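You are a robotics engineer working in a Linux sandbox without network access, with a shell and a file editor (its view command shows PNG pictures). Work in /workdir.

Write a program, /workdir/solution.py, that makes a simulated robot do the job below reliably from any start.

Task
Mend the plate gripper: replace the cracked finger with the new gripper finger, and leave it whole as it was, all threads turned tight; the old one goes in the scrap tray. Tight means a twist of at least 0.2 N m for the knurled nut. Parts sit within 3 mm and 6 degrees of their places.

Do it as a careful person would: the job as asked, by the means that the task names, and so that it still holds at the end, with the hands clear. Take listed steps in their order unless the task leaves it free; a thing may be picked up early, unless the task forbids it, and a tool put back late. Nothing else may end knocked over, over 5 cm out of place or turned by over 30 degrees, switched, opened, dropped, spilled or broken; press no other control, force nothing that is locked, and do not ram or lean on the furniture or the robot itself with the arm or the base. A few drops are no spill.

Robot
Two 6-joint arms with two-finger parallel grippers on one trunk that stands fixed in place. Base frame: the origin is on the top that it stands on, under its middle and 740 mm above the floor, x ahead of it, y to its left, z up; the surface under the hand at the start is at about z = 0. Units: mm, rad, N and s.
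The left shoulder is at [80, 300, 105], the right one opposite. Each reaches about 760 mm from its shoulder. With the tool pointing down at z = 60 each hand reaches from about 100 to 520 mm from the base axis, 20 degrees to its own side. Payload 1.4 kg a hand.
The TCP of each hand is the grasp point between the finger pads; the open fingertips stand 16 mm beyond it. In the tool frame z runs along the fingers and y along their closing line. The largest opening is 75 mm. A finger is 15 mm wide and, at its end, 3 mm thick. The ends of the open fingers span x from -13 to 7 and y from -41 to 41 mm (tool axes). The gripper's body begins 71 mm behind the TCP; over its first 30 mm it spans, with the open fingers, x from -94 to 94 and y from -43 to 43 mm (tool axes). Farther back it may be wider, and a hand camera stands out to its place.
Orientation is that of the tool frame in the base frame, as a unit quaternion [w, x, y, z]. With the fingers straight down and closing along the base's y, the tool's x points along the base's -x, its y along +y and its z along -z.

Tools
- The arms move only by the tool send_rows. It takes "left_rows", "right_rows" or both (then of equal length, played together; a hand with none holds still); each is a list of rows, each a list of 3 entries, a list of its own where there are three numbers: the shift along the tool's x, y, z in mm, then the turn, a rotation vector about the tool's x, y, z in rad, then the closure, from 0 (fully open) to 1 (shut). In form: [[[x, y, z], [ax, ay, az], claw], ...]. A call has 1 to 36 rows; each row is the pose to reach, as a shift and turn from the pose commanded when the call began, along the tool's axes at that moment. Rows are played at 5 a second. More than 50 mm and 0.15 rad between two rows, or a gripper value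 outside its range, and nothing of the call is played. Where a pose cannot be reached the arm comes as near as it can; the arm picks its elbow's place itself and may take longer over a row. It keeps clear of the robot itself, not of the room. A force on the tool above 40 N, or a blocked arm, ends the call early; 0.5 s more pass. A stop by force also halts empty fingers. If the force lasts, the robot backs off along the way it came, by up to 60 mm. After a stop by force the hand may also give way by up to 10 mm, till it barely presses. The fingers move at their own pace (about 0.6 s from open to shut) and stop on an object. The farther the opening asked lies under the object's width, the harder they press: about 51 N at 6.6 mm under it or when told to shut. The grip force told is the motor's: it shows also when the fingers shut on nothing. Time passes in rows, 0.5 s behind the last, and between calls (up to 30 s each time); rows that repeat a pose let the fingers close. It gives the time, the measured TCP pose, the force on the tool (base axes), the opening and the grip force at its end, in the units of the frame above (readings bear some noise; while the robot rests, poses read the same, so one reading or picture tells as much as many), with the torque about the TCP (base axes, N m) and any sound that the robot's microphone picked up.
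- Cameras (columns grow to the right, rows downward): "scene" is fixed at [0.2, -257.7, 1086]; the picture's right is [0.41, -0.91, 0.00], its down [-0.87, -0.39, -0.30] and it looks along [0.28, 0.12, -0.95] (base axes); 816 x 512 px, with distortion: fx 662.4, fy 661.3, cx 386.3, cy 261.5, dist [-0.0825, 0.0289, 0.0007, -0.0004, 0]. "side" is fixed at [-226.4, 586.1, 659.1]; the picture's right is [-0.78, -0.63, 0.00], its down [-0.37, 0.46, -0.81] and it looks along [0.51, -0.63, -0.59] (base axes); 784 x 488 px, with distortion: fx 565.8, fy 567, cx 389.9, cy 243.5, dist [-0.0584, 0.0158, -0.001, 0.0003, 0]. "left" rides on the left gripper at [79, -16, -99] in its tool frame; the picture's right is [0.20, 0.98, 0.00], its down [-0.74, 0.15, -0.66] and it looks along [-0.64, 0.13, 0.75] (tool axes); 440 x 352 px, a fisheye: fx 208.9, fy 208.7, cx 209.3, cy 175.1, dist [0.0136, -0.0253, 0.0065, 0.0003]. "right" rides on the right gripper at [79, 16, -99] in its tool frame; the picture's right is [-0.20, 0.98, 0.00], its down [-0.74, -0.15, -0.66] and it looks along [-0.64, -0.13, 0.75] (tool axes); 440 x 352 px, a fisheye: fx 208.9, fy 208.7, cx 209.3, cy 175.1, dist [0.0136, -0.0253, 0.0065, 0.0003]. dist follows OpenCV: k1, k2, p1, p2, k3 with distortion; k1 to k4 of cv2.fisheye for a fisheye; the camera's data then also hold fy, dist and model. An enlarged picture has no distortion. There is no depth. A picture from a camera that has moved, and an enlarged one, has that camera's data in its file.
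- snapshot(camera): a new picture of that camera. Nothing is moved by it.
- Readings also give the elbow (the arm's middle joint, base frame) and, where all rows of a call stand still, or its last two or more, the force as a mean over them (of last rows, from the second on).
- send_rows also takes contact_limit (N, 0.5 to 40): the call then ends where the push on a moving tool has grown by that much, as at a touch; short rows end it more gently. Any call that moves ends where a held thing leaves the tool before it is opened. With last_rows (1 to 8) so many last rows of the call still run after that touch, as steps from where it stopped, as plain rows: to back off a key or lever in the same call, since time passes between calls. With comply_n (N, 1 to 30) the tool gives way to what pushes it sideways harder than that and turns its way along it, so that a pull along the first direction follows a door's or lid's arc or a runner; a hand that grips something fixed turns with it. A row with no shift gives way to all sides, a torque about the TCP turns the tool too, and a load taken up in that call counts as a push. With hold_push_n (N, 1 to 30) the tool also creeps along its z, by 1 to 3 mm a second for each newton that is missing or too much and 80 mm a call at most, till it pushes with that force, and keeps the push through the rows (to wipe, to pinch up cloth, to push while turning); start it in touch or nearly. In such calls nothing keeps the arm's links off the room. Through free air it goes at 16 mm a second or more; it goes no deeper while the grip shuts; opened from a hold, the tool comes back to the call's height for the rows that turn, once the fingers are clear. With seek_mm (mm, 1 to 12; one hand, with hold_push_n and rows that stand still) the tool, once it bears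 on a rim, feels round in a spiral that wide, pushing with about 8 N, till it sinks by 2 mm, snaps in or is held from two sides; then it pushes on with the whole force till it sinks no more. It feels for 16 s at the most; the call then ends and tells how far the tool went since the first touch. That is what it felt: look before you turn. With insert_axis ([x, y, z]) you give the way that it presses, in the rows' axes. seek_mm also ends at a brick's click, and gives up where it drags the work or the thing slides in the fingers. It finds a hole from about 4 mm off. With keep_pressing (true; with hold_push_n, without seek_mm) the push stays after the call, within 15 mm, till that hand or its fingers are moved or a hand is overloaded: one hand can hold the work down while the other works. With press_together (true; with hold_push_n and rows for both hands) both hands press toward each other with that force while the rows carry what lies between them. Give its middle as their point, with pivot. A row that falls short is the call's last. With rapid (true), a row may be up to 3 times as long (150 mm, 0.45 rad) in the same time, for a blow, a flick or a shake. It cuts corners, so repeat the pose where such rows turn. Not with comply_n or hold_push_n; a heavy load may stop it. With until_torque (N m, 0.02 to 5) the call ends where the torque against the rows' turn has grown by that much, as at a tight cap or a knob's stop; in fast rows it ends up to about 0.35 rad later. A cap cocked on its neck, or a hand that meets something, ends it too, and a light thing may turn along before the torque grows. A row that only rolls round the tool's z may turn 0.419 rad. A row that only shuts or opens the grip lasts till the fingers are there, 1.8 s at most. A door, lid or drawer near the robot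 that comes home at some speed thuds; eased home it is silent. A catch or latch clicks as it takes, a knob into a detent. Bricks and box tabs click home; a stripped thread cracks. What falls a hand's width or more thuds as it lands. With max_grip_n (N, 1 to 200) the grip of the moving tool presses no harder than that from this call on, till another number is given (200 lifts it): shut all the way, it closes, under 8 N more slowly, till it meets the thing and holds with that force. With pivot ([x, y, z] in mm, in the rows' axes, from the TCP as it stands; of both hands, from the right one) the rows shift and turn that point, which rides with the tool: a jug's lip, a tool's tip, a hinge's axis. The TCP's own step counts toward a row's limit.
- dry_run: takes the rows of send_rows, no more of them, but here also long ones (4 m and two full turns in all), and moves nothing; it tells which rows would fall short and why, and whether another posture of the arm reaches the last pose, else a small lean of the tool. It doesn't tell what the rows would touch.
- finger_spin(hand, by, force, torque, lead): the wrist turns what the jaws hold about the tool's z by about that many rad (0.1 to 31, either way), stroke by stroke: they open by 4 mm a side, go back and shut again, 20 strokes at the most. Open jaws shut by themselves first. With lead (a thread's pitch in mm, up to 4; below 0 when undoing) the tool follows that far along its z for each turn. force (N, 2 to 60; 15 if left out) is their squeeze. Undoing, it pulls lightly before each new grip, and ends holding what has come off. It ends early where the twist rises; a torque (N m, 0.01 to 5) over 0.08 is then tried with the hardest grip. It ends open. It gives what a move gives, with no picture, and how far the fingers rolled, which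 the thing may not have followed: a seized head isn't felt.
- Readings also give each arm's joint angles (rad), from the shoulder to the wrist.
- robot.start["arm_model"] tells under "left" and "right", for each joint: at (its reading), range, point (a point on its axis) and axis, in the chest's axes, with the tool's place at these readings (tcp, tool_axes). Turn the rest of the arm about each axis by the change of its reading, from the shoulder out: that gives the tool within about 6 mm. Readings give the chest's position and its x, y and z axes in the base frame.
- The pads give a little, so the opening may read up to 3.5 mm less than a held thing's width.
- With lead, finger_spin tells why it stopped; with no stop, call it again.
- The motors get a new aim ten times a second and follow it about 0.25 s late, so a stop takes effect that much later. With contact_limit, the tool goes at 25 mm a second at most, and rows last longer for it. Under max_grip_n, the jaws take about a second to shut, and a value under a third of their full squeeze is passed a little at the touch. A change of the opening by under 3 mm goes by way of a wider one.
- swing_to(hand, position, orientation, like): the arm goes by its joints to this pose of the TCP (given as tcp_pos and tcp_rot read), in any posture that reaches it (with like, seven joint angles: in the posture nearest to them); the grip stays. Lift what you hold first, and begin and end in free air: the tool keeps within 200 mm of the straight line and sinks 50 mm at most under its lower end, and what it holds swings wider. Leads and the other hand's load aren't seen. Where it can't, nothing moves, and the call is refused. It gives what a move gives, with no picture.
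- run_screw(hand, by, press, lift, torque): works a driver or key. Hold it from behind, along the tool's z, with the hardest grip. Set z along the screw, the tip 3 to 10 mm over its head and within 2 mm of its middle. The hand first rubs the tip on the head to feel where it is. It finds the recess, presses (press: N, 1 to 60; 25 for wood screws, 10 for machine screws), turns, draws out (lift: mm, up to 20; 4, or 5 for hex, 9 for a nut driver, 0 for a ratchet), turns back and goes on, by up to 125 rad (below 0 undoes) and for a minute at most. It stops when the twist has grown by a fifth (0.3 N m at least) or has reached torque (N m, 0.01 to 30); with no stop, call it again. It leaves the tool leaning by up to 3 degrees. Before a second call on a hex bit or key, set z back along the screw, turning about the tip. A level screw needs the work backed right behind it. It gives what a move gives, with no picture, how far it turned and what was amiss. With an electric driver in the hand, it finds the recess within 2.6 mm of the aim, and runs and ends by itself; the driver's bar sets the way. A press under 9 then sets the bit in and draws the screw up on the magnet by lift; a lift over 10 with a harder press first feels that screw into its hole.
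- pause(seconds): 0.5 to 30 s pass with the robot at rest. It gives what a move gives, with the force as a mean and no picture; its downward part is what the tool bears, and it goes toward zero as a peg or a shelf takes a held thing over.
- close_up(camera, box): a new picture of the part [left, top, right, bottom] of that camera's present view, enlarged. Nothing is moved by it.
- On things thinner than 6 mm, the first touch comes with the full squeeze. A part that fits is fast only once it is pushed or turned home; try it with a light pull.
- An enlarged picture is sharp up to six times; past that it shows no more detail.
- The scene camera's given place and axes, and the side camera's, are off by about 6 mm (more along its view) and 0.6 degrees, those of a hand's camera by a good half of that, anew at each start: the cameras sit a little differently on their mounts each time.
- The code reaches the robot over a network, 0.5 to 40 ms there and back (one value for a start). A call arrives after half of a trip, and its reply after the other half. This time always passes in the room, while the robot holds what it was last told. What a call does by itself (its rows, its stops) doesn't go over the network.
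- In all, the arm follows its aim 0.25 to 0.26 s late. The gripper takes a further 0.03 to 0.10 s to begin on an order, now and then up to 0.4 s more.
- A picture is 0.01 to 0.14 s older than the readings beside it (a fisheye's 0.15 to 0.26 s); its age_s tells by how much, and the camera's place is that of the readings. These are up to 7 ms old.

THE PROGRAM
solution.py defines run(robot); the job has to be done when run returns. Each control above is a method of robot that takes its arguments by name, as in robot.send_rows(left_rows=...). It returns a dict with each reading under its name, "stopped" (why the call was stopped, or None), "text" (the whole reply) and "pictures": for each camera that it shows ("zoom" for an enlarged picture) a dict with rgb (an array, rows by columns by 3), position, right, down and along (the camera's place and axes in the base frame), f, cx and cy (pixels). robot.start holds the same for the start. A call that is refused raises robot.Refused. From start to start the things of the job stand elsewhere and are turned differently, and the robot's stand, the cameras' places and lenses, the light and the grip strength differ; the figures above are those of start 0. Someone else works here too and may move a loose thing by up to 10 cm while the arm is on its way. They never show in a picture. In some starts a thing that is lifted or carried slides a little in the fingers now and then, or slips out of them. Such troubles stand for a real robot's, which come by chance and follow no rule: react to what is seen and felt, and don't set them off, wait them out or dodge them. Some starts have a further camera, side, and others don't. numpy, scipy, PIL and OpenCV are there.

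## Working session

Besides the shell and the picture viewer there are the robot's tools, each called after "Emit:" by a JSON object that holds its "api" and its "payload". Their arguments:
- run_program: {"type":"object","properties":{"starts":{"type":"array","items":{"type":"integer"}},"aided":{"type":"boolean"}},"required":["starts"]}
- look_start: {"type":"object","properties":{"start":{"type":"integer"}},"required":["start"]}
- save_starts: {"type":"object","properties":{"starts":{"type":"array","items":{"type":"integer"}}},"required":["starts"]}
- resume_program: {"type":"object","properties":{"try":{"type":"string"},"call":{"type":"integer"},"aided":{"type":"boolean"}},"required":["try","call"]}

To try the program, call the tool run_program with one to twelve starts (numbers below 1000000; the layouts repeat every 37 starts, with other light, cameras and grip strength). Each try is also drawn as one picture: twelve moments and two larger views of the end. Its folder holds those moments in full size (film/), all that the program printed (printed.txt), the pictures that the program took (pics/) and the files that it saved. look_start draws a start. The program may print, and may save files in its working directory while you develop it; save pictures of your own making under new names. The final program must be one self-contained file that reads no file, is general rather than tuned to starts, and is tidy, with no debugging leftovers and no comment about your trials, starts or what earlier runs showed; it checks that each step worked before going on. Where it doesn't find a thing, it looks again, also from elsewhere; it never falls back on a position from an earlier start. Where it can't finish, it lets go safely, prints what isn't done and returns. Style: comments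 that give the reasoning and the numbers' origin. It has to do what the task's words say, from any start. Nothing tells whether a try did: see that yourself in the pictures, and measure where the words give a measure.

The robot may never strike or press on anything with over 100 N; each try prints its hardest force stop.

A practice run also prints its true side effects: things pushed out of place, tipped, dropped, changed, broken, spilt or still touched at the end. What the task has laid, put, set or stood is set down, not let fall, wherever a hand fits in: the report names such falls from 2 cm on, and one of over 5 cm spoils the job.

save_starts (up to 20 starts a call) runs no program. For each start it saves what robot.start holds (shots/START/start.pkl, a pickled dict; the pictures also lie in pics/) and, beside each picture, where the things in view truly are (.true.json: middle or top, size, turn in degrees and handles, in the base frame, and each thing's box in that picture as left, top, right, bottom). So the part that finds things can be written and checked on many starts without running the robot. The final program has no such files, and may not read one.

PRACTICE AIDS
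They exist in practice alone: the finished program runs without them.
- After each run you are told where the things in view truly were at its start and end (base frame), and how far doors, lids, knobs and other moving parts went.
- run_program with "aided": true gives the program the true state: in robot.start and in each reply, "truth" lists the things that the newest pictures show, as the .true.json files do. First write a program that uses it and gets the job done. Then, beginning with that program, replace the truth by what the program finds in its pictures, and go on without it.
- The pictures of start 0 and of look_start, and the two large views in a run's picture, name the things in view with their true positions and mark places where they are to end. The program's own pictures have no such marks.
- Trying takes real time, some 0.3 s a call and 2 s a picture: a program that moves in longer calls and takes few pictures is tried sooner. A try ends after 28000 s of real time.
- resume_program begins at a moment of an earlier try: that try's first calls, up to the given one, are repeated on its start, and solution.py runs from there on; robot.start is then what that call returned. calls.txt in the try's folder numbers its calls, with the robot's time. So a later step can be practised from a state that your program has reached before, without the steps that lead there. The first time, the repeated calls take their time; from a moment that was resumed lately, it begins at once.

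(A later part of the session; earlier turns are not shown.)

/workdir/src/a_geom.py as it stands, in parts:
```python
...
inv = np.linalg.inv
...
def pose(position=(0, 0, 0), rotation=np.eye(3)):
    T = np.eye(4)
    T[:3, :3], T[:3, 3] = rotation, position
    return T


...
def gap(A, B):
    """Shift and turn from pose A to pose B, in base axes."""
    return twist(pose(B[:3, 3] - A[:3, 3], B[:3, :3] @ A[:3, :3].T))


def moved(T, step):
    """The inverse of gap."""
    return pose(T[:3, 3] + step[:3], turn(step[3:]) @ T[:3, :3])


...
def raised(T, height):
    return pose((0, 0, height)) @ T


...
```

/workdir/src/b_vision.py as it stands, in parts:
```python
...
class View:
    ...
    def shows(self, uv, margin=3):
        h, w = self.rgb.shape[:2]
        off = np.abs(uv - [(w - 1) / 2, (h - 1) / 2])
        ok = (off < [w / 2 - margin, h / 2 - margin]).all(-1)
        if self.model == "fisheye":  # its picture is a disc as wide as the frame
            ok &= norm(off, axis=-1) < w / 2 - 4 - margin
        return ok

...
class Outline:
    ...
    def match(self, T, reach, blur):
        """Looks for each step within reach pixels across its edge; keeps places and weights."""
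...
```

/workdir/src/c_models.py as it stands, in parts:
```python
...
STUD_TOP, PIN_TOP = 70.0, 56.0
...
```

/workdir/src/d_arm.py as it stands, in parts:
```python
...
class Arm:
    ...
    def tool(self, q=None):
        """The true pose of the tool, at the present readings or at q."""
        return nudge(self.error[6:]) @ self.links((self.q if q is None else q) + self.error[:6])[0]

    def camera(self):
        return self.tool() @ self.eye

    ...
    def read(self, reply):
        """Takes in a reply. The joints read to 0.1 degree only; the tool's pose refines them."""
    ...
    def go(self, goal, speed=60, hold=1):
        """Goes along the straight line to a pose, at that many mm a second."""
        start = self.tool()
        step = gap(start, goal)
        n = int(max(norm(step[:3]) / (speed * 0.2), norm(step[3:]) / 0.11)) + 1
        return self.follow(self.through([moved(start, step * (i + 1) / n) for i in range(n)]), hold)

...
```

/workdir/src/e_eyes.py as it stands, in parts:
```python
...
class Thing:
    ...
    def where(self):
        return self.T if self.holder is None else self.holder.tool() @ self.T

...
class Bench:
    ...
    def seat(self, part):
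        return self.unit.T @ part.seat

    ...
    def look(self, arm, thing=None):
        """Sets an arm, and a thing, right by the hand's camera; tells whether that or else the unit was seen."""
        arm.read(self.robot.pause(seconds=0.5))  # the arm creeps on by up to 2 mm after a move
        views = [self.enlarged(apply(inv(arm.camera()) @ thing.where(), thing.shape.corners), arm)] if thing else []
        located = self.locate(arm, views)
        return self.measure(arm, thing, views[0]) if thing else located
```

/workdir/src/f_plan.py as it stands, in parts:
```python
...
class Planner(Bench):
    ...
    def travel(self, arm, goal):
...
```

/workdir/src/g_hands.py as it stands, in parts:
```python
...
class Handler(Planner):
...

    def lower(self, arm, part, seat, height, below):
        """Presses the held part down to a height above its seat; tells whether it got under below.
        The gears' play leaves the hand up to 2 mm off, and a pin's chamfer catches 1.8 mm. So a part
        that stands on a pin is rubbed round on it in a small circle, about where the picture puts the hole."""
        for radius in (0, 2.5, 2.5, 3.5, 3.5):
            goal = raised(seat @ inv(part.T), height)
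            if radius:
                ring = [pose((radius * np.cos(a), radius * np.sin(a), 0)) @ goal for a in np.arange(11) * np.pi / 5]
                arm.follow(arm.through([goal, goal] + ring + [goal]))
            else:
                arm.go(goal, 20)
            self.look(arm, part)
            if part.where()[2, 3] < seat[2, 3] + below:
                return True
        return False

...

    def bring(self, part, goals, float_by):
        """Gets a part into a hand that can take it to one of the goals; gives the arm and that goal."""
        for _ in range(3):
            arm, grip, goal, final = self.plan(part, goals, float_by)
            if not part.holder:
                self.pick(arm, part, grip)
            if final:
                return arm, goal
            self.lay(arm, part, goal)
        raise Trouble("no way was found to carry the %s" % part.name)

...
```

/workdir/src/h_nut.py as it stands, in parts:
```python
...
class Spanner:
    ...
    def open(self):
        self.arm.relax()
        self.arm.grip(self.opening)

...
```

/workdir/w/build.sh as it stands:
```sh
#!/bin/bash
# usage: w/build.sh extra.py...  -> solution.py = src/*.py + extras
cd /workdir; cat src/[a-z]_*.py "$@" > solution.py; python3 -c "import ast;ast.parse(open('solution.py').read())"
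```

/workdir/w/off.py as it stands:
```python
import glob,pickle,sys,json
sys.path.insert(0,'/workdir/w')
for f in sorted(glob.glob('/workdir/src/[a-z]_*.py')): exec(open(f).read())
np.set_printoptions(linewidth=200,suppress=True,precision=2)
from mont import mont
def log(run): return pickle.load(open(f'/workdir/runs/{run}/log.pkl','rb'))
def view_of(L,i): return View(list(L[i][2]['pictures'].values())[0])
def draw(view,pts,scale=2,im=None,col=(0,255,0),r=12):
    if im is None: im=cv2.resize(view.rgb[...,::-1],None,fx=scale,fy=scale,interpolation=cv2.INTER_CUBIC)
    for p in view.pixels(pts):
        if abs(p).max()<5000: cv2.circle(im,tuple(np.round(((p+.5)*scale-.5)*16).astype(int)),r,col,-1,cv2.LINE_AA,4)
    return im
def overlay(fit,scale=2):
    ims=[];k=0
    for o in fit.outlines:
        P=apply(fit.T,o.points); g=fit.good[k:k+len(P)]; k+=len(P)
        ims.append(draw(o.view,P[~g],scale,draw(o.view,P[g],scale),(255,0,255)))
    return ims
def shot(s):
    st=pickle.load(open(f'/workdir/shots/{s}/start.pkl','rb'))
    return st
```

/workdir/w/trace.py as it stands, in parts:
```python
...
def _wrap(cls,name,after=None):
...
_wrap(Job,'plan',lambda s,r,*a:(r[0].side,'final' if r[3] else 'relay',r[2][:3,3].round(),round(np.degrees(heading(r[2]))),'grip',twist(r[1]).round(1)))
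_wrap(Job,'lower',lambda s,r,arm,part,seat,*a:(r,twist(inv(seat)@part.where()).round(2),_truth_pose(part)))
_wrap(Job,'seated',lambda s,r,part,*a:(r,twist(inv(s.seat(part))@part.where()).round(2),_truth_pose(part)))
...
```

Emit:
{"api": "run_program", "payload": {"starts": [5], "aided": true}}

```text
start 5: the program ran to its end; ended at 601 s after 338 calls; force stops 0; side effects: none; picture: runs/029_start5/film.png
truly, at the start (base frame, mm): gripper finger middle [257.0, 58.0, 42.0], turned 90.0 degrees; finger clamp middle [307.0, 58.0, 52.0], turned -90.0 degrees; gripper finger middle [299.0, -172.0, 23.0], turned -117.0 degrees; finger clamp middle [307.0, -58.0, 52.0], turned -90.0 degrees; knurled nut middle [318.0, 58.0, 65.0], turned -90.0 degrees; knurled nut middle [318.0, -58.0, 65.0], turned -90.0 degrees; cracked finger middle [257.0, -58.0, 42.0], turned -90.0 degrees; scrap top [395.0, 192.0, 4.0], turned -81.0 degrees; scrap tray middle [395.0, 192.0, 15.0], turned -81.0 degrees; spares rest middle [301.0, -173.0, 9.0], turned -117.0 degrees; leaflet middle [610.0, -230.0, 133.0], turned -84.0 degrees
truly, at the end (base frame, mm): gripper finger middle [257.0, 58.0, 42.0], turned 90.0 degrees; finger clamp middle [307.0, 58.0, 52.0], turned -90.0 degrees; gripper finger middle [299.0, -172.0, 23.0], turned -117.0 degrees; finger clamp middle [157.0, -139.0, 5.0], turned -120.0 degrees; knurled nut middle [318.0, 58.0, 65.0], turned -90.0 degrees; knurled nut middle [419.0, -138.0, 9.0], turned 43.0 degrees; cracked finger middle [116.0, -19.0, 6.0], turned -4.0 degrees; scrap top [395.0, 192.0, 4.0], turned -81.0 degrees; spares rest middle [301.0, -173.0, 9.0], turned -117.0 degrees; scrap tray middle [395.0, 192.0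, 15.0], turned -81.0 degrees
([259.0, -58.0, 72.0], -90.0, 4)
   fit096 [293] locate  0.80/888 d [-0.7 -0.   0.5] [ 0.1  0.1 -0. ]
   fit097 [293] measure cracked finger 0.75/101 d [ 0.  0. -0.] [0.2 0.  0. ]
   fit098 [297] locate  0.79/879 d [-0.8 -1.4 -0.6] [-0.3  0.3 -0.1]
   fit099 [297] measure cracked finger 0.76/108 d [-0.  -0.1  0. ] [-0.1 -0.  -0. ]
   fit100 [302] locate  0.82/901 d [1.  1.2 0.1] [ 0.1 -0.2 -0.1]
   fit101 [302] measure cracked finger 0.73/103 d [ 0.   0.1 -0. ] [0.1 0.  0.1]
   [303 send_rows t=555.0] None ['the right tool went since the first touch: [0.1, 0.1, -3.0]']
   fit102 [307] locate  0.82/921 d [ 0.3 -0.1  0. ] [-0.  -0.1  0.1]
   fit103 [307] measure cracked finger 0.72/104 d [ 0.7 -0.1  3.3] [-0.1 -4.4 -0.1]
TRIAL cracked finger (0, 3.5) 10 top 33.4 [ 0.1   3.38 34.39] -> [ 1.    3.18 34.74  0.07 -0.09 -0.01] dt 20 ([257.0, -55.0, 71.0], -91.0, 6)
   fit104 [311] locate  0.82/941 d [-0.5 -0.   0.6] [0.  0.1 0. ]
   fit105 [311] measure cracked finger 0.72/104 d [-0.  -0.1 -0.6] [-0.3  0.9 -0.1]
   fit106 [315] locate  0.81/870 d [-0.4 -1.8 -0.9] [-0.4  0.1 -0. ]
   fit107 [315] measure cracked finger 0.76/96 d [-0.  -0.2 -0.2] [-0.4  0.5 -0.2]
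   fit108 [320] locate  0.82/850 d [0.3 1.7 0.4] [ 0.3 -0.1  0.1]
   fit109 [320] measure cracked finger 0.79/97 d [ 0. -0. -0.] [-0.   0.2 -0. ]
   [321 send_rows t=580.0] stopped in row 3 (right hand): it sank and bears again, or is held from two sides; the commanded pose is now the measured one ['the right tool went since the first touch: [-0.4, -0.2, -5.3]', 'stopped in row 3 (right hand): it sank and bears again, or is held from two sides; the commanded pose is now the measured one']
   fit110 [326] locate  0.80/846 d [-0.4  0.4 -0.1] [ 0.  -0.   0.1]
   fit111 [326] measure cracked finger 0.73/103 d [0.9 0.  4. ] [ 0.2 -6.1  0. ]
TRIAL cracked finger (-2.5, -2.5) 10 top 33.4 [-1.73 -2.63 33.61] -> [-1.25 -1.55 33.78  0.05 -0.14  0.02] dt 15 ([255.0, -61.0, 66.0], -89.0, 9)
> set_aside cracked finger t=584.6
  plan cracked finger  10.00: ('right', 'final', array([124.,  42.,   0.]), 86, 'grip', array([-57.7,  -2.3,  12.1,   0. ,  -2.9,  -0. ]))
> lay right cracked finger  t=584.6
   fit112 [331] locate  0.75/623 d [-0.  -1.1  0.1] [ 0.3 -0.3  0.6]
   fit113 [331] measure cracked finger 0.76/98 d [-0.1 -0.1 -0.3] [-0.4  0.6 -0.2]
   fit114 [338] locate  0.81/615 d [ 1.9 -1.   0.7] [ 0.4 -0.1 -0. ]
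   fit115 [338] measure cracked finger 0.84/216 d [0.3 3.2 2.5] [ 0.2 -1.1 -0.6]
t 601.1
calls 338 cpu 94
```

```bash
cd /workdir; grep "TRIAL\|send_rows\|!!" runs/029_start5/printed.txt | cut -c1-300
```

```text
   [109 send_rows t=250.1] None ['the right tool went since the first touch: [1.0, 0.3, 0.0]']
TRIAL knurled nut (3, 0) 6 top 13.0 [-2.51 -0.5  13.65] -> [-3.03 -1.1  13.74  0.03 -0.   -0.01] dt 19 ([321.0, -60.0, 79.0], 41.0, 2)
   [127 send_rows t=280.0] None ['the right tool went since the first touch: [0.2, 1.0, -0.1]']
TRIAL knurled nut (-3, 0) 10 top 13.0 [ 1.41  2.75 13.37] -> [ 1.61  1.81 13.33 -0.01  0.03  0.01] dt 20 ([315.0, -58.0, 78.0], 43.0, 2)
   [145 send_rows t=309.1] None ['the right tool went since the first touch: [0.8, 0.4, -0.1]']
TRIAL knurled nut (0, 3.5) 10 top 13.0 [ 3.44 -2.69 13.27] -> [ 3.1  -2.91 13.34  0.03 -0.   -0.03] dt 19 ([318.0, -54.0, 78.0], 41.0, 2)
   [163 send_rows t=339.1] None ['the right tool went since the first touch: [0.1, 1.2, 0.1]']
TRIAL knurled nut (0, -3.5) 12 top 13.0 [-2.58  2.75 13.44] -> [-2.47  1.77 13.54 -0.01  0.04  0.01] dt 20 ([318.0, -62.0, 79.0], 43.0, 2)
   [208 send_rows t=402.0] None ['the right tool went since the first touch: [-0.3, 1.2, -0.1]']
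TRIAL clamp (3, 0) 10 top 22.700000000000003 [ 2.24  0.35 23.09] -> [ 2.09  1.59 23.24  0.01 -0.02 -0.02] dt 20 ([309.0, -56.0, 75.0], -92.0, 0)
   [226 send_rows t=431.9] None ['the right tool went since the first touch: [-0.2, 1.0, 0.3]']
TRIAL clamp (0, 3.5) 10 top 22.700000000000003 [-0.42  3.14 22.97] -> [-1.22  4.68 23.33  0.01  0.02  0.02] dt 20 ([306.0, -54.0, 76.0], -89.0, 2)
   [244 send_rows t=462.5] None ['the right tool went since the first touch: [0.0, 1.3, -0.1]']
TRIAL clamp (-2.5, -2.5) 10 top 22.700000000000003 [-2.71 -2.1  23.43] -> [-2.68 -0.96 23.34  0.   -0.02 -0.02] dt 20 ([304.0, -59.0, 75.0], -92.0, 1)
   [285 send_rows t=523.6] None ['the right tool went since the first touch: [0.2, 0.4, -2.4]']
TRIAL cracked finger (3, 0) 10 top 33.4 [ 3.09 -0.05 33.84] -> [ 3.21  0.52 34.91  0.03 -0.08 -0.  ] dt 20 ([259.0, -58.0, 72.0], -90.0, 4)
   [303 send_rows t=555.0] None ['the right tool went since the first touch: [0.1, 0.1, -3.0]']
TRIAL cracked finger (0, 3.5) 10 top 33.4 [ 0.1   3.38 34.39] -> [ 1.    3.18 34.74  0.07 -0.09 -0.01] dt 20 ([257.0, -55.0, 71.0], -91.0, 6)
   [321 send_rows t=580.0] stopped in row 3 (right hand): it sank and bears again, or is held from two sides; the commanded pose is now the measured one ['the right tool went since the first touch: [-0.4, -0.2, -5.3]', 'stopped in row 3 (right hand): it sank and bears again, or is held from two side
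TRIAL cracked finger (-2.5, -2.5) 10 top 33.4 [-1.73 -2.63 33.61] -> [-1.25 -1.55 33.78  0.05 -0.14  0.02] dt 15 ([255.0, -61.0, 66.0], -89.0, 9)
```

```bash
cd /workdir
python3 - <<'E'
f='src/g_hands.py'
s=open(f).read(); a=s.index("    def lower("); b=s.index("    def bring(")
s=s[:a]+'''    def lower(self, arm, part, seat, top, aim, enough):
        """Lowers the held part over a pin whose top is at that height; tells whether it got under enough.
        A pin's chamfer catches 1.8 mm, and the gears' play may leave the hand farther off than that. The arm
        is too soft to slide a part about on the pin, so it lifts it and aims anew by what the picture shows."""
        allowance = np.zeros(6)
        for attempt in range(5):
            for height in [top + 3, aim][attempt == 0:]:
                arm.go(moved(raised(seat, height - seat[2, 3]), allowance) @ inv(part.T), 20)
            self.look(arm, part)
            at = part.where()
            if at[2, 3] < enough:
                return True
            if abs(at[2, 3] - top) < 5:  # it stands on the pin, which tells its distance from the camera
                ray = at[:3, 3] - arm.camera()[:3, 3]
                at = pose(ray * (top - at[2, 3]) / ray[2]) @ at
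                part.T = part.held = inv(arm.tool()) @ at
            allowance = np.clip(allowance + 0.7 * gap(at, seat) * [1, 1, 0, 0, 0, 1], -4, 4)
        return False

    def insert(self, arm, part, seat):
        """Lowers the held part over the stud, by the sight of both in one picture; tells whether it went on."""
        def above_stud(height):
            return raised(seat, STUD_TOP + height - seat[2, 3]) @ inv(part.T)

        self.travel(arm, above_stud(14))
        for height in (5, 3):
            self.look(arm, part)
            arm.go(above_stud(height), 20)
        # The soft arm presses with about 1 N for each mm that it is aimed too low. The nut stops on its thread.
        if self.lower(arm, part, seat, STUD_TOP, STUD_TOP - 7, STUD_TOP - 3.5) and (
                part is self.nut or self.lower(arm, part, seat, PIN_TOP, seat[2, 3] - 5, seat[2, 3] + 3)):
            return True
        arm.go(above_stud(10), 30)
        return False

'''+s[b:]
open(f,'w').write(s)
s=open('w/trace.py').read()
s=s.replace("_wrap(Job,'lower',lambda s,r,arm,part,seat,*a:(r,","_wrap(Job,'lower',lambda s,r,arm,part,seat,*a:(r,'t',s.robot.clock,")
open('w/trace.py','w').write(s)
E
w/build.sh w/devhook.py w/trace.py
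cat > w/sm.py <<'E'
import sys,re,glob
# compact summary of runs
for d in sys.argv[1:]:
    for d in sorted(glob.glob('/workdir/runs/'+d+'*')):
        print('=====',d.split('/')[-1]); out=[]; line=''
        for l in open(d+'/printed.txt'):
            l=l.rstrip().replace('array','').replace('np.','').replace('knurled ','')
            m=re.match(r'\s+fit(\d+) \[\d+\] (\w+) (.*?) ?(\d\.\d\d)/(\d+)',l)
            if m:
                if m[2] in('locate','measure','calibrate_eye') and float(m[4])<{'locate':.58,'measure':.5,'calibrate_eye':.7}[m[2]]: line+=' {%s %s%s %s}'%(m[1],m[2][:3],m[3][:5],m[4])
                continue
            if re.match(r'> (pick|lay|insert)|  widest|    swing',l): continue
            if l.startswith('> '):
                if line: print(line)
                line=l[2:]; continue
            m=re.match(r"  plan .*?\('(\w+)', '(\w+)'",l)
            if m: line+=' '+m[1][0]+('' if m[2]=='final' else '(relay)'); continue
            m=re.match(r"  (lower|seated) .*?: \((\w+),.*?\(\[(.*?)\]\)",l)
            if m: line+=' %s%s[%s]'%(m[1][:2],'' if m[2].startswith('True') else '!FALSE',' '.join('%.1f'%float(x) for x in m[3].split(',')[:3])); continue
            line+=' | '+re.sub(r'\s+',' ',l)[:170]
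        print(line)
E
```

```text
(no output)
```

Emit:
{"api": "run_program", "payload": {"starts": [0,3,1,28], "aided": true}}

```text
start 0: the program ran to its end; ended at 4493 s after 2765 calls; force stops 0; side effects: none; picture: runs/030_start0/film.png
truly, at the start (base frame, mm): gripper finger middle [257.0, 58.0, 42.0], turned 90.0 degrees; finger clamp middle [307.0, 58.0, 52.0], turned -90.0 degrees; gripper finger middle [261.0, -190.0, 23.0], turned -122.0 degrees; finger clamp middle [307.0, -58.0, 52.0], turned -90.0 degrees; knurled nut middle [318.0, 58.0, 65.0], turned -90.0 degrees; knurled nut middle [318.0, -58.0, 65.0], turned -90.0 degrees; cracked finger middle [257.0, -58.0, 42.0], turned -90.0 degrees; scrap top [319.0, 237.0, 4.0], turned -120.0 degrees; scrap tray middle [319.0, 237.0, 15.0], turned -120.0 degrees; leaflet middle [559.0, -326.0, 133.0], turned -80.0 degrees; spares rest middle [262.0, -191.0, 9.0], turned -122.0 degrees
truly, at the end (base frame, mm): gripper finger middle [257.0, 58.0, 42.0], turned 90.0 degrees; finger clamp middle [307.0, 58.0, 52.0], turned -90.0 degrees; gripper finger middle [256.0, -58.0, 42.0], turned -90.0 degrees; finger clamp middle [307.0, -58.0, 52.0], turned -87.0 degrees; knurled nut middle [318.0, 58.0, 65.0], turned -90.0 degrees; knurled nut middle [361.0, -151.0, 9.0], turned -11.0 degrees; cracked finger middle [316.0, 236.0, 10.0], turned -120.0 degrees; scrap top [315.0, 231.0, 4.0], turned -120.0 degrees; spares rest middle [262.0, -191.0, 9.0], turned -122.0 degrees; scrap tray middle [315.0, 231.0, 15.0], turned -120.0 degrees
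ng to 1.94: yaw 1.95 h 1.1 dz 0.1 M -0.10 w 25.3
    swing to 1.89: yaw 1.89 h 1.1 dz 0.1 M -0.12 w 25.3
    swing to 1.83: yaw 1.83 h 1.1 dz 0.0 M -0.11 w 25.3
    swing to 1.77: yaw 1.78 h 1.1 dz -0.1 M -0.09 w 25.3
    swing to 1.72: yaw 1.72 h 1.1 dz -0.2 M -0.10 w 25.3
    swing to 1.66: yaw 1.67 h 1.1 dz 0.0 M -0.14 w 25.3
  tighten 0.40 0.80: 0.04951516554264776
   fit267 [2681] locate  0.63/314 d [ 1.2 -0.3  0.7] [-0.2  0.2  0.4]
   fit268 [2688] locate  0.69/457 d [-0.6 -0.5  0.1] [ 0.  -0.2 -0.2]
   fit269 [2688] measure knurled nut 0.77/74 d [ 0.   0.  -0.2] [-0.1  0.1  0.1]
> undo_nut  t=4336.9
  widest_stroke right: [-1.1  2.7]
  widest_stroke left: [0.9 1. ]
   fit270 [2692] locate  0.68/395 d [-0.2  1.6 -0. ] [-0.3 -0.1  0.4]
   fit271 [2696] locate  0.83/455 d [-0.1 -0.2 -0.2] [-0.1 -0.  -0.2]
   fit272 [2699] locate  0.76/367 d [-0.  -0.6  0.3] [-0.4 -0.1 -0.1]
    swing to 2.67: yaw 2.63 h 0.9 dz 0.8 M 0.11 w 25.6
    swing to 2.67: yaw 2.63 h 1.5 dz 0.0 M 0.12 w 25.4
    swing to 2.67: yaw 2.64 h 2.1 dz 0.4 M 0.13 w 25.4
    swing to 2.67: yaw 2.63 h 2.7 dz 0.2 M 0.12 w 25.3
   fit273 [2721] locate  0.76/374 d [-1.2  1.4  0.6] [-0.1 -0.1  0.2]
    swing to 2.67: yaw 2.63 h 3.3 dz 0.2 M 0.12 w 25.7
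    swing to 2.67: yaw 2.63 h 3.9 dz 0.3 M 0.12 w 26.0
    swing to 2.67: yaw 2.63 h 4.5 dz 0.2 M 0.12 w 25.8
    swing to 2.67: yaw 2.63 h 5.1 dz 0.4 M 0.11 w 25.1
   fit274 [2744] locate  0.76/394 d [-0.   0.4  0.2] [ 0.  -0.1  0. ]
    swing to 2.67: yaw 2.64 h 5.7 dz 4.7 M 0.07 w 25.4
   fit275 [2752] locate  0.68/431 d [ 0.6 -1.4 -0.3] [-0.   0.4 -0. ]
   fit276 [2752] measure knurled nut 0.77/71 d [ 0.8 -1.9  0.1] [-0.6 -0.3  0. ]
Stopped: too much went wrong
> stand_down  t=4466.8
> set_aside knurled nut t=4466.8
  plan knurled nut  10.00: ('right', 'final', array([ 360., -160.,    0.]), -172, 'grip', array([-0.7,  1.7, 17. , -1.7, -2.6, -0. ]))
> lay right knurled nut  t=4466.8
   fit277 [2756] locate  0.44/159 d [ 1.7 -1.3 -0.2] [ 0.3  0.6 -0.2]
   fit278 [2756] locate  0.44/159 d [ 1.7 -1.3 -0.2] [ 0.3  0.6 -0.2]
   fit279 [2756] measure knurled nut 0.67/61 d [-0.4  1.5  0. ] [ 0.9  0.4 -0. ]
   fit280 [2763] locate  0.47/192 d [ 1.8 -2.   0.7] [ 0.8  1.  -0.3]
   fit281 [2763] locate  0.47/192 d [ 1.8 -2.   0.7] [ 0.8  1.  -0.3]
   fit282 [2763] measure knurled nut 0.62/64 d [ 3.7 -1.3  0.2] [-0.2  0.4  2. ]
Not done: the knurled nut is not known to be tight; the other knurled nut is not known to be tight
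t 4492.7
calls 2765 cpu 192

start 3: the program ran to its end; ended at 327 s after 191 calls; force stops 0; side effects: none; picture: runs/030_start3/film.png
truly, at the start (base frame, mm): gripper finger middle [379.0, 34.0, 42.0], turned -135.0 degrees; finger clamp middle [343.0, 70.0, 52.0], turned 45.0 degrees; gripper finger middle [576.0, 91.0, 23.0], turned 43.0 degrees; finger clamp middle [425.0, 152.0, 52.0], turned 45.0 degrees; knurled nut middle [335.0, 78.0, 65.0], turned 45.0 degrees; knurled nut middle [417.0, 160.0, 65.0], turned 45.0 degrees; cracked finger middle [461.0, 116.0, 42.0], turned 45.0 degrees; scrap top [218.0, 27.0, 4.0], turned 62.0 degrees; leaflet middle [453.0, 511.0, 133.0], turned 32.0 degrees; spares rest middle [575.0, 92.0, 9.0], turned 43.0 degrees; scrap tray middle [218.0, 27.0, 15.0], turned 62.0 degrees
truly, at the end (base frame, mm): gripper finger middle [379.0, 34.0, 42.0], turned -135.0 degrees; finger clamp middle [343.0, 70.0, 52.0], turned 45.0 degrees; gripper finger middle [576.0, 91.0, 23.0], turned 43.0 degrees; finger clamp middle [420.0, 269.0, 5.0], turned 45.0 degrees; knurled nut middle [335.0, 78.0, 65.0], turned 45.0 degrees; knurled nut middle [479.0, 212.0, 9.0], turned -87.0 degrees; cracked finger middle [214.0, 22.0, 10.0], turned 62.0 degrees; scrap top [214.0, 20.0, 4.0], turned 62.0 degrees; leaflet middle [453.0, 511.0, 133.0], turned 32.0 degrees; scrap tray middle [214.0, 20.0, 15.0], turned 62.0 degrees; spares rest middle [575.0, 92.0, 9.0], turned 43.0 degrees
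mp  t=257.3
   fit024 [141] locate  0.56/274 d [-0.1 -3.2 -1.1] [-0.  -0.3 -0.1]
   fit025 [141] measure clamp 0.69/83 d [-0.   0.  -0.1] [ 0.5 -0.2 -0.1]
   fit026 [148] locate  0.60/269 d [0.4 0.1 0.1] [ 0.1 -0.4  0.3]
   fit027 [148] measure clamp 0.78/102 d [-2.7 -0.1  0.6] [ 0.   1.1 -0.1]
> scrap  t=270.4
  plan cracked finger  10.00: ('left', 'final', array([163.,  63.,   4.]), 152, 'grip', array([-57.5,  -2. ,   8.4,  -3.1,   0. ,   0.4]))
> pick left cracked finger  t=270.4
   fit028 [153] locate  0.75/525 d [-1.3  1.8  0.1] [0.4 0.8 0. ]
   fit029 [153] measure cracked finger 0.54/87 d [0.2 0.3 0.7] [ 0.2  0.4 -0.8]
   fit030 [163] locate  0.83/488 d [-0.2 -1.   1.3] [-0.1  0.3  0.1]
   fit031 [163] measure cracked finger 0.61/97 d [-0.6  0.4 -0.8] [1.9 0.7 0.7]
   fit032 [167] locate  0.59/633 d [ 1.3  5.6 -0.7] [ 0.9 -0.4 -0.3]
   fit033 [167] measure scrap tray 0.55/177 d [ 3.6  1.3 -2.3] [ 0.8 -0.3  0.2]
> lay left cracked finger  t=295.2
   fit034 [171] locate  0.58/401 d [2.  0.3 0.8] [-0.7  0.4  1. ]
   fit035 [171] measure cracked finger 0.70/120 d [ 0.  -0.3  0. ] [-1.7 -0.  -0.1]
   fit036 [178] locate  0.54/349 d [ 1.9 -1.6  0.4] [-0.1 -0.3  0.8]
   fit037 [178] locate  0.54/349 d [ 1.9 -1.6  0.4] [-0.1 -0.3  0.8]
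   fit038 [178] measure cracked finger 0.82/153 d [0.8 3.1 0.1] [ 0.4  0.8 -0.2]
> put_on new finger t=306.8
  plan new finger  0.00: ('left', 'final', array([418., 166.,  37.]), 135, 'grip', array([-57.5,  -2. ,   8.4,  -3. ,   0. ,   0.8]))
> pick left new finger  t=306.8
   fit039 [182] measure new finger 0.38/86 d [-1.  -5.7  0.3] [-0.6  0.1  1.1]
!! Lost new finger in pick expect t 315.0
> review new finger t=315.0
   fit040 [185] confirm leaflet 1.00/95 d [ 0.1 -0.7 -1.4] [-0.1  0.9 -0. ]
   fit041 [186] confirm scrap tray 0.43/164 d [-2.2 -5.7 -1.6] [ 2.4 -1.7 -0.1]
   fit042 [187] confirm spares rest 0.66/95 d [ 0. -0. -2.] [ 0.3  0.7 -0.1]
   fit043 [188] confirm knurled nut 0.79/72 d [1.1 0.5 0.1] [-0.  -0.1 -0.6]
   fit044 [189] confirm clamp 1.00/173 d [-1.8  2.8  0.5] [ 0.5 -0.6 -0.1]
   fit045 [190] confirm cracked finger 0.78/218 d [2.9 4.  0.4] [-0.6 -0.7  0.1]
!! Trouble the scrap tray was not found again in review review t 326.0
Stopped: the scrap tray was not found again
> stand_down  t=326.0
Not done: the cracked finger is not in the tray; the new finger is not fitted; the clamp is not fitted; the knurled nut is not known to be tight; the other knurled nut is not known to be tight
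t 326.0
calls 191 cpu 55

start 1: the program ran to its end; ended at 789 s after 473 calls; force stops 0; side effects: none; picture: runs/030_start1/film.png
truly, at the start (base frame, mm): gripper finger middle [257.0, 8.0, 42.0], turned 90.0 degrees; finger clamp middle [307.0, 8.0, 52.0], turned -90.0 degrees; gripper finger middle [302.0, -218.0, 23.0], turned -97.0 degrees; finger clamp middle [307.0, -108.0, 52.0], turned -90.0 degrees; knurled nut middle [318.0, 8.0, 65.0], turned -90.0 degrees; knurled nut middle [318.0, -108.0, 65.0], turned -90.0 degrees; cracked finger middle [257.0, -108.0, 42.0], turned -90.0 degrees; scrap top [211.0, 155.0, 4.0], turned -112.0 degrees; spares rest middle [304.0, -219.0, 9.0], turned -97.0 degrees; leaflet middle [600.0, -306.0, 133.0], turned -93.0 degrees; scrap tray middle [211.0, 155.0, 15.0], turned -112.0 degrees
truly, at the end (base frame, mm): gripper finger middle [257.0, 8.0, 42.0], turned 90.0 degrees; finger clamp middle [307.0, 8.0, 52.0], turned -90.0 degrees; gripper finger middle [256.0, -108.0, 42.0], turned -90.0 degrees; finger clamp middle [307.0, -108.0, 52.0], turned -91.0 degrees; knurled nut middle [318.0, 8.0, 65.0], turned -114.0 degrees; knurled nut middle [318.0, -108.0, 65.0], turned 88.0 degrees; cracked finger middle [208.0, 156.0, 10.0], turned -113.0 degrees; scrap top [211.0, 155.0, 4.0], turned -112.0 degrees; scrap tray middle [211.0, 155.0, 15.0], turned -112.0 degrees; spares rest middle [304.0, -219.0, 9.0], turned -97.0 degrees
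   swing to -1.34: yaw -0.77 h 2.4 dz -1.1 M -0.11 w 25.4
    swing to 2.35: yaw 2.34 h 1.9 dz -0.4 M -0.11 w 25.5
    swing to 2.28: yaw 2.28 h 1.9 dz 0.2 M -0.13 w 25.5
    swing to 2.21: yaw 2.21 h 1.9 dz 0.0 M -0.11 w 25.5
    swing to 2.15: yaw 2.15 h 1.9 dz -0.1 M -0.16 w 25.5
    swing to 2.08: yaw 2.08 h 1.9 dz -0.2 M -0.11 w 25.5
    swing to 2.02: yaw 2.02 h 1.9 dz 0.2 M -0.13 w 25.5
    swing to 1.96: yaw 1.96 h 1.9 dz -0.1 M -0.11 w 25.5
    swing to 1.89: yaw 1.89 h 1.9 dz 0.2 M -0.11 w 25.5
    swing to 1.83: yaw 1.83 h 1.9 dz -0.1 M -0.11 w 25.5
    swing to 1.77: yaw 1.77 h 1.9 dz 0.1 M -0.10 w 25.5
    swing to 1.70: yaw 1.70 h 1.9 dz -0.1 M -0.07 w 25.5
    swing to 1.64: yaw 1.64 h 1.9 dz 0.1 M -0.11 w 25.5
    swing to 1.58: yaw 1.58 h 1.9 dz -0.1 M -0.12 w 25.5
  tighten 0.40 0.80: 0.04113985177684991
    swing to -1.34: yaw -1.32 h 1.8 dz -1.3 M -0.12 w 25.7
   fit088 [429] locate  0.60/312 d [ 0.5 -0.2  0.5] [-0.1  0.2  0.1]
    swing to -1.34: yaw -1.31 h 1.2 dz -1.5 M -0.11 w 25.5
   [439 send_rows t=740.1] stopped in row 30 (right hand): the torque grew by the amount asked; the commanded pose is now the measured one ['stopped in row 30 (right hand): the torque grew by the amount asked; the commanded pose is now the measured one']
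    swing to -1.34: yaw -0.88 h 0.6 dz -1.3 M -0.03 w 25.4
    swing to 2.35: yaw 2.38 h 0.1 dz 0.0 M -0.46 w 25.1
    swing to 2.28: yaw 2.32 h 0.1 dz -0.2 M -0.59 w 25.1
  tighten 0.40 0.80: 0.4952416739894205
   fit089 [453] locate  0.66/456 d [-1.6 -0.9  0.1] [-0.  -0.4 -0.3]
   fit090 [453] measure knurled nut 0.63/57 d [ 0.1 -0.1  0.5] [ 0.   0.4 -0. ]
  seated knurled nut: (np.True_, array([ 0.11, -0.11,  0.61,  0.  ,  0.01, -0.  ]), ([318.0, -108.0, 65.0], 88.0, 0))
> check_other_nut  t=756.0
  widest_stroke left: [-1.5  1.1]
  widest_stroke right: [-1.1  2.8]
   fit091 [457] locate  0.83/429 d [1.7 1.5 2. ] [-0.  -0.8  0.2]
   fit092 [460] locate  0.76/383 d [-0.1 -0.1  0.1] [-0.6 -0.2 -0. ]
    swing to 2.56: yaw 2.57 h 0.0 dz -0.1 M -0.19 w 25.5
    swing to 2.50: yaw 2.50 h 0.0 dz -0.1 M -0.20 w 25.5
    swing to 2.43: yaw 2.43 h 0.0 dz 0.3 M -0.23 w 25.5
    swing to 2.36: yaw 2.38 h 0.0 dz -0.1 M -0.29 w 25.5
    swing to 2.30: yaw 2.33 h 0.0 dz -0.0 M -0.32 w 25.5
    swing to 2.24: yaw 2.26 h 0.0 dz -0.1 M -0.35 w 25.5
    swing to 2.17: yaw 2.20 h 0.0 dz 0.1 M -0.43 w 25.5
  tighten 0.30 0.40: 0.35328756598088246
> stand_down  t=781.1
The plate gripper is mended.
t 788.8
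calls 473 cpu 84

start 28: the program ran to its end; ended at 561 s after 352 calls; force stops 0; side effects: none; picture: runs/030_start28/film.png
truly, at the start (base frame, mm): gripper finger middle [157.0, 158.0, 42.0], turned 90.0 degrees; finger clamp middle [207.0, 158.0, 52.0], turned -90.0 degrees; gripper finger middle [167.0, -82.0, 23.0], turned -120.0 degrees; finger clamp middle [207.0, 42.0, 52.0], turned -90.0 degrees; knurled nut middle [218.0, 158.0, 65.0], turned -90.0 degrees; knurled nut middle [218.0, 42.0, 65.0], turned -90.0 degrees; cracked finger middle [157.0, 42.0, 42.0], turned -90.0 degrees; scrap top [262.0, 303.0, 4.0], turned -94.0 degrees; scrap tray middle [262.0, 303.0, 15.0], turned -94.0 degrees; leaflet middle [453.0, -179.0, 133.0], turned -100.0 degrees; spares rest middle [169.0, -83.0, 9.0], turned -120.0 degrees
truly, at the end (base frame, mm): gripper finger middle [157.0, 158.0, 42.0], turned 90.0 degrees; finger clamp middle [207.0, 158.0, 52.0], turned -90.0 degrees; gripper finger middle [156.0, 41.0, 42.0], turned -89.0 degrees; finger clamp middle [60.0, -112.0, 5.0], turned -118.0 degrees; knurled nut middle [218.0, 158.0, 65.0], turned -90.0 degrees; knurled nut middle [266.0, -39.0, 9.0], turned 90.0 degrees; cracked finger middle [261.0, 302.0, 10.0], turned -94.0 degrees; scrap top [262.0, 309.0, 4.0], turned -94.0 degrees; scrap tray middle [262.0, 309.0, 15.0], turned -94.0 degrees
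0.74/223 d [0. 0. 0.] [0. 0. 0.]
   fit101 [307] confirm new finger 0.71/213 d [-0.  -0.2 -1.7] [-0.9  0.5  0. ]
  find_part new finger : (True, (array([178., -85.,  22.]), array([  0.,  -0., -31.])), ([166.0, -84.0, 23.0], -122.0, 0))
> put_on new finger t=485.7
  plan new finger  0.00: ('left', 'final', array([229.,  41.,  37.]), 0, 'grip', array([-57.5,  -2. ,   8.4,   0. ,   3.1,   0. ]))
> pick left new finger  t=485.7
   fit102 [312] locate  0.66/588 d [ 0.4  0.5 -0.1] [0.3 0.1 0.6]
   fit103 [312] measure new finger 0.51/159 d [-0.3 -0.5  2.2] [ 0.2 -0.7 -0.5]
   fit104 [316] locate  0.64/541 d [1.2 0.1 0.4] [ 0.2 -0.1  0. ]
   fit105 [316] measure new finger 0.51/155 d [ 0.3 -0.1  0.9] [-0.1 -0.2  0.1]
   fit106 [327] locate  0.66/544 d [-0.6  1.2  0.7] [ 0.5  0.2 -0.3]
   fit107 [327] measure new finger 0.61/143 d [ 0.8 -5.5 -1.7] [-1.8  1.1 -4.7]
> insert left new finger  t=527.1
   fit108 [331] locate  0.77/856 d [ 0.6  2.2 -1.4] [-0.1  0.3  0.3]
   fit109 [331] measure new finger 0.77/153 d [1.  0.8 0.9] [ 0.6 -1.7  0.8]
   fit110 [335] locate  0.79/821 d [-0.7 -1.   0.7] [-0.6  0.1 -0.2]
   fit111 [335] measure new finger 0.84/164 d [-0.   0.  -0.1] [-0.   0.1  0. ]
   fit112 [340] locate  0.76/736 d [-0.4  0.1 -0.4] [-0.1  0.1 -0. ]
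   fit113 [340] measure new finger 0.82/150 d [0.3 0.1 0.8] [-0.7 -1.4  0.3]
  lower left new finger  70.00 63.00 66.50: (True, 't', 540.7, array([-0.01,  1.01, 21.16, -0.  , -0.01,  0.01]), ([156.0, 42.0, 61.0], -89.0, 1))
   fit114 [344] locate  0.71/656 d [-0.1 -0.4 -0.3] [-0.1 -0.1 -0.1]
   fit115 [344] measure new finger 0.86/126 d [0.5 0.2 0.1] [-0.1 -0.2  0.3]
  lower left new finger  56.00 31.60 39.60: (True, 't', 545.1, array([-0.19,  0.35,  0.53, -0.  ,  0.01,  0.01]), ([156.0, 41.0, 42.0], -89.0, 1))
   fit116 [350] locate  0.70/715 d [0.  1.3 1.6] [0.  0.  0.1]
   fit117 [350] measure new finger 0.80/179 d [-0.   0.2  0.7] [-1.  -0.1  0.6]
  seated new finger 0.00: (np.True_, array([-0.04,  0.22,  0.66, -0.02, -0.  ,  0.01]), ([156.0, 41.0, 42.0], -89.0, 0))
> put_on clamp t=550.9
  plan clamp  0.00: ('left', 'final', array([229.,  41.,  47.]), 0, 'grip', array([-11. ,   0. ,  16.2,   0. ,   3.1,   0. ]))
> pick left clamp  t=550.9
!! Trouble the left hand has no free way in pick travel t 553.3
Stopped: the left hand has no free way
> stand_down  t=553.3
Not done: the clamp is not fitted; the knurled nut is not known to be tight; the other knurled nut is not known to be tight
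t 561.0
calls 352 cpu 103
```

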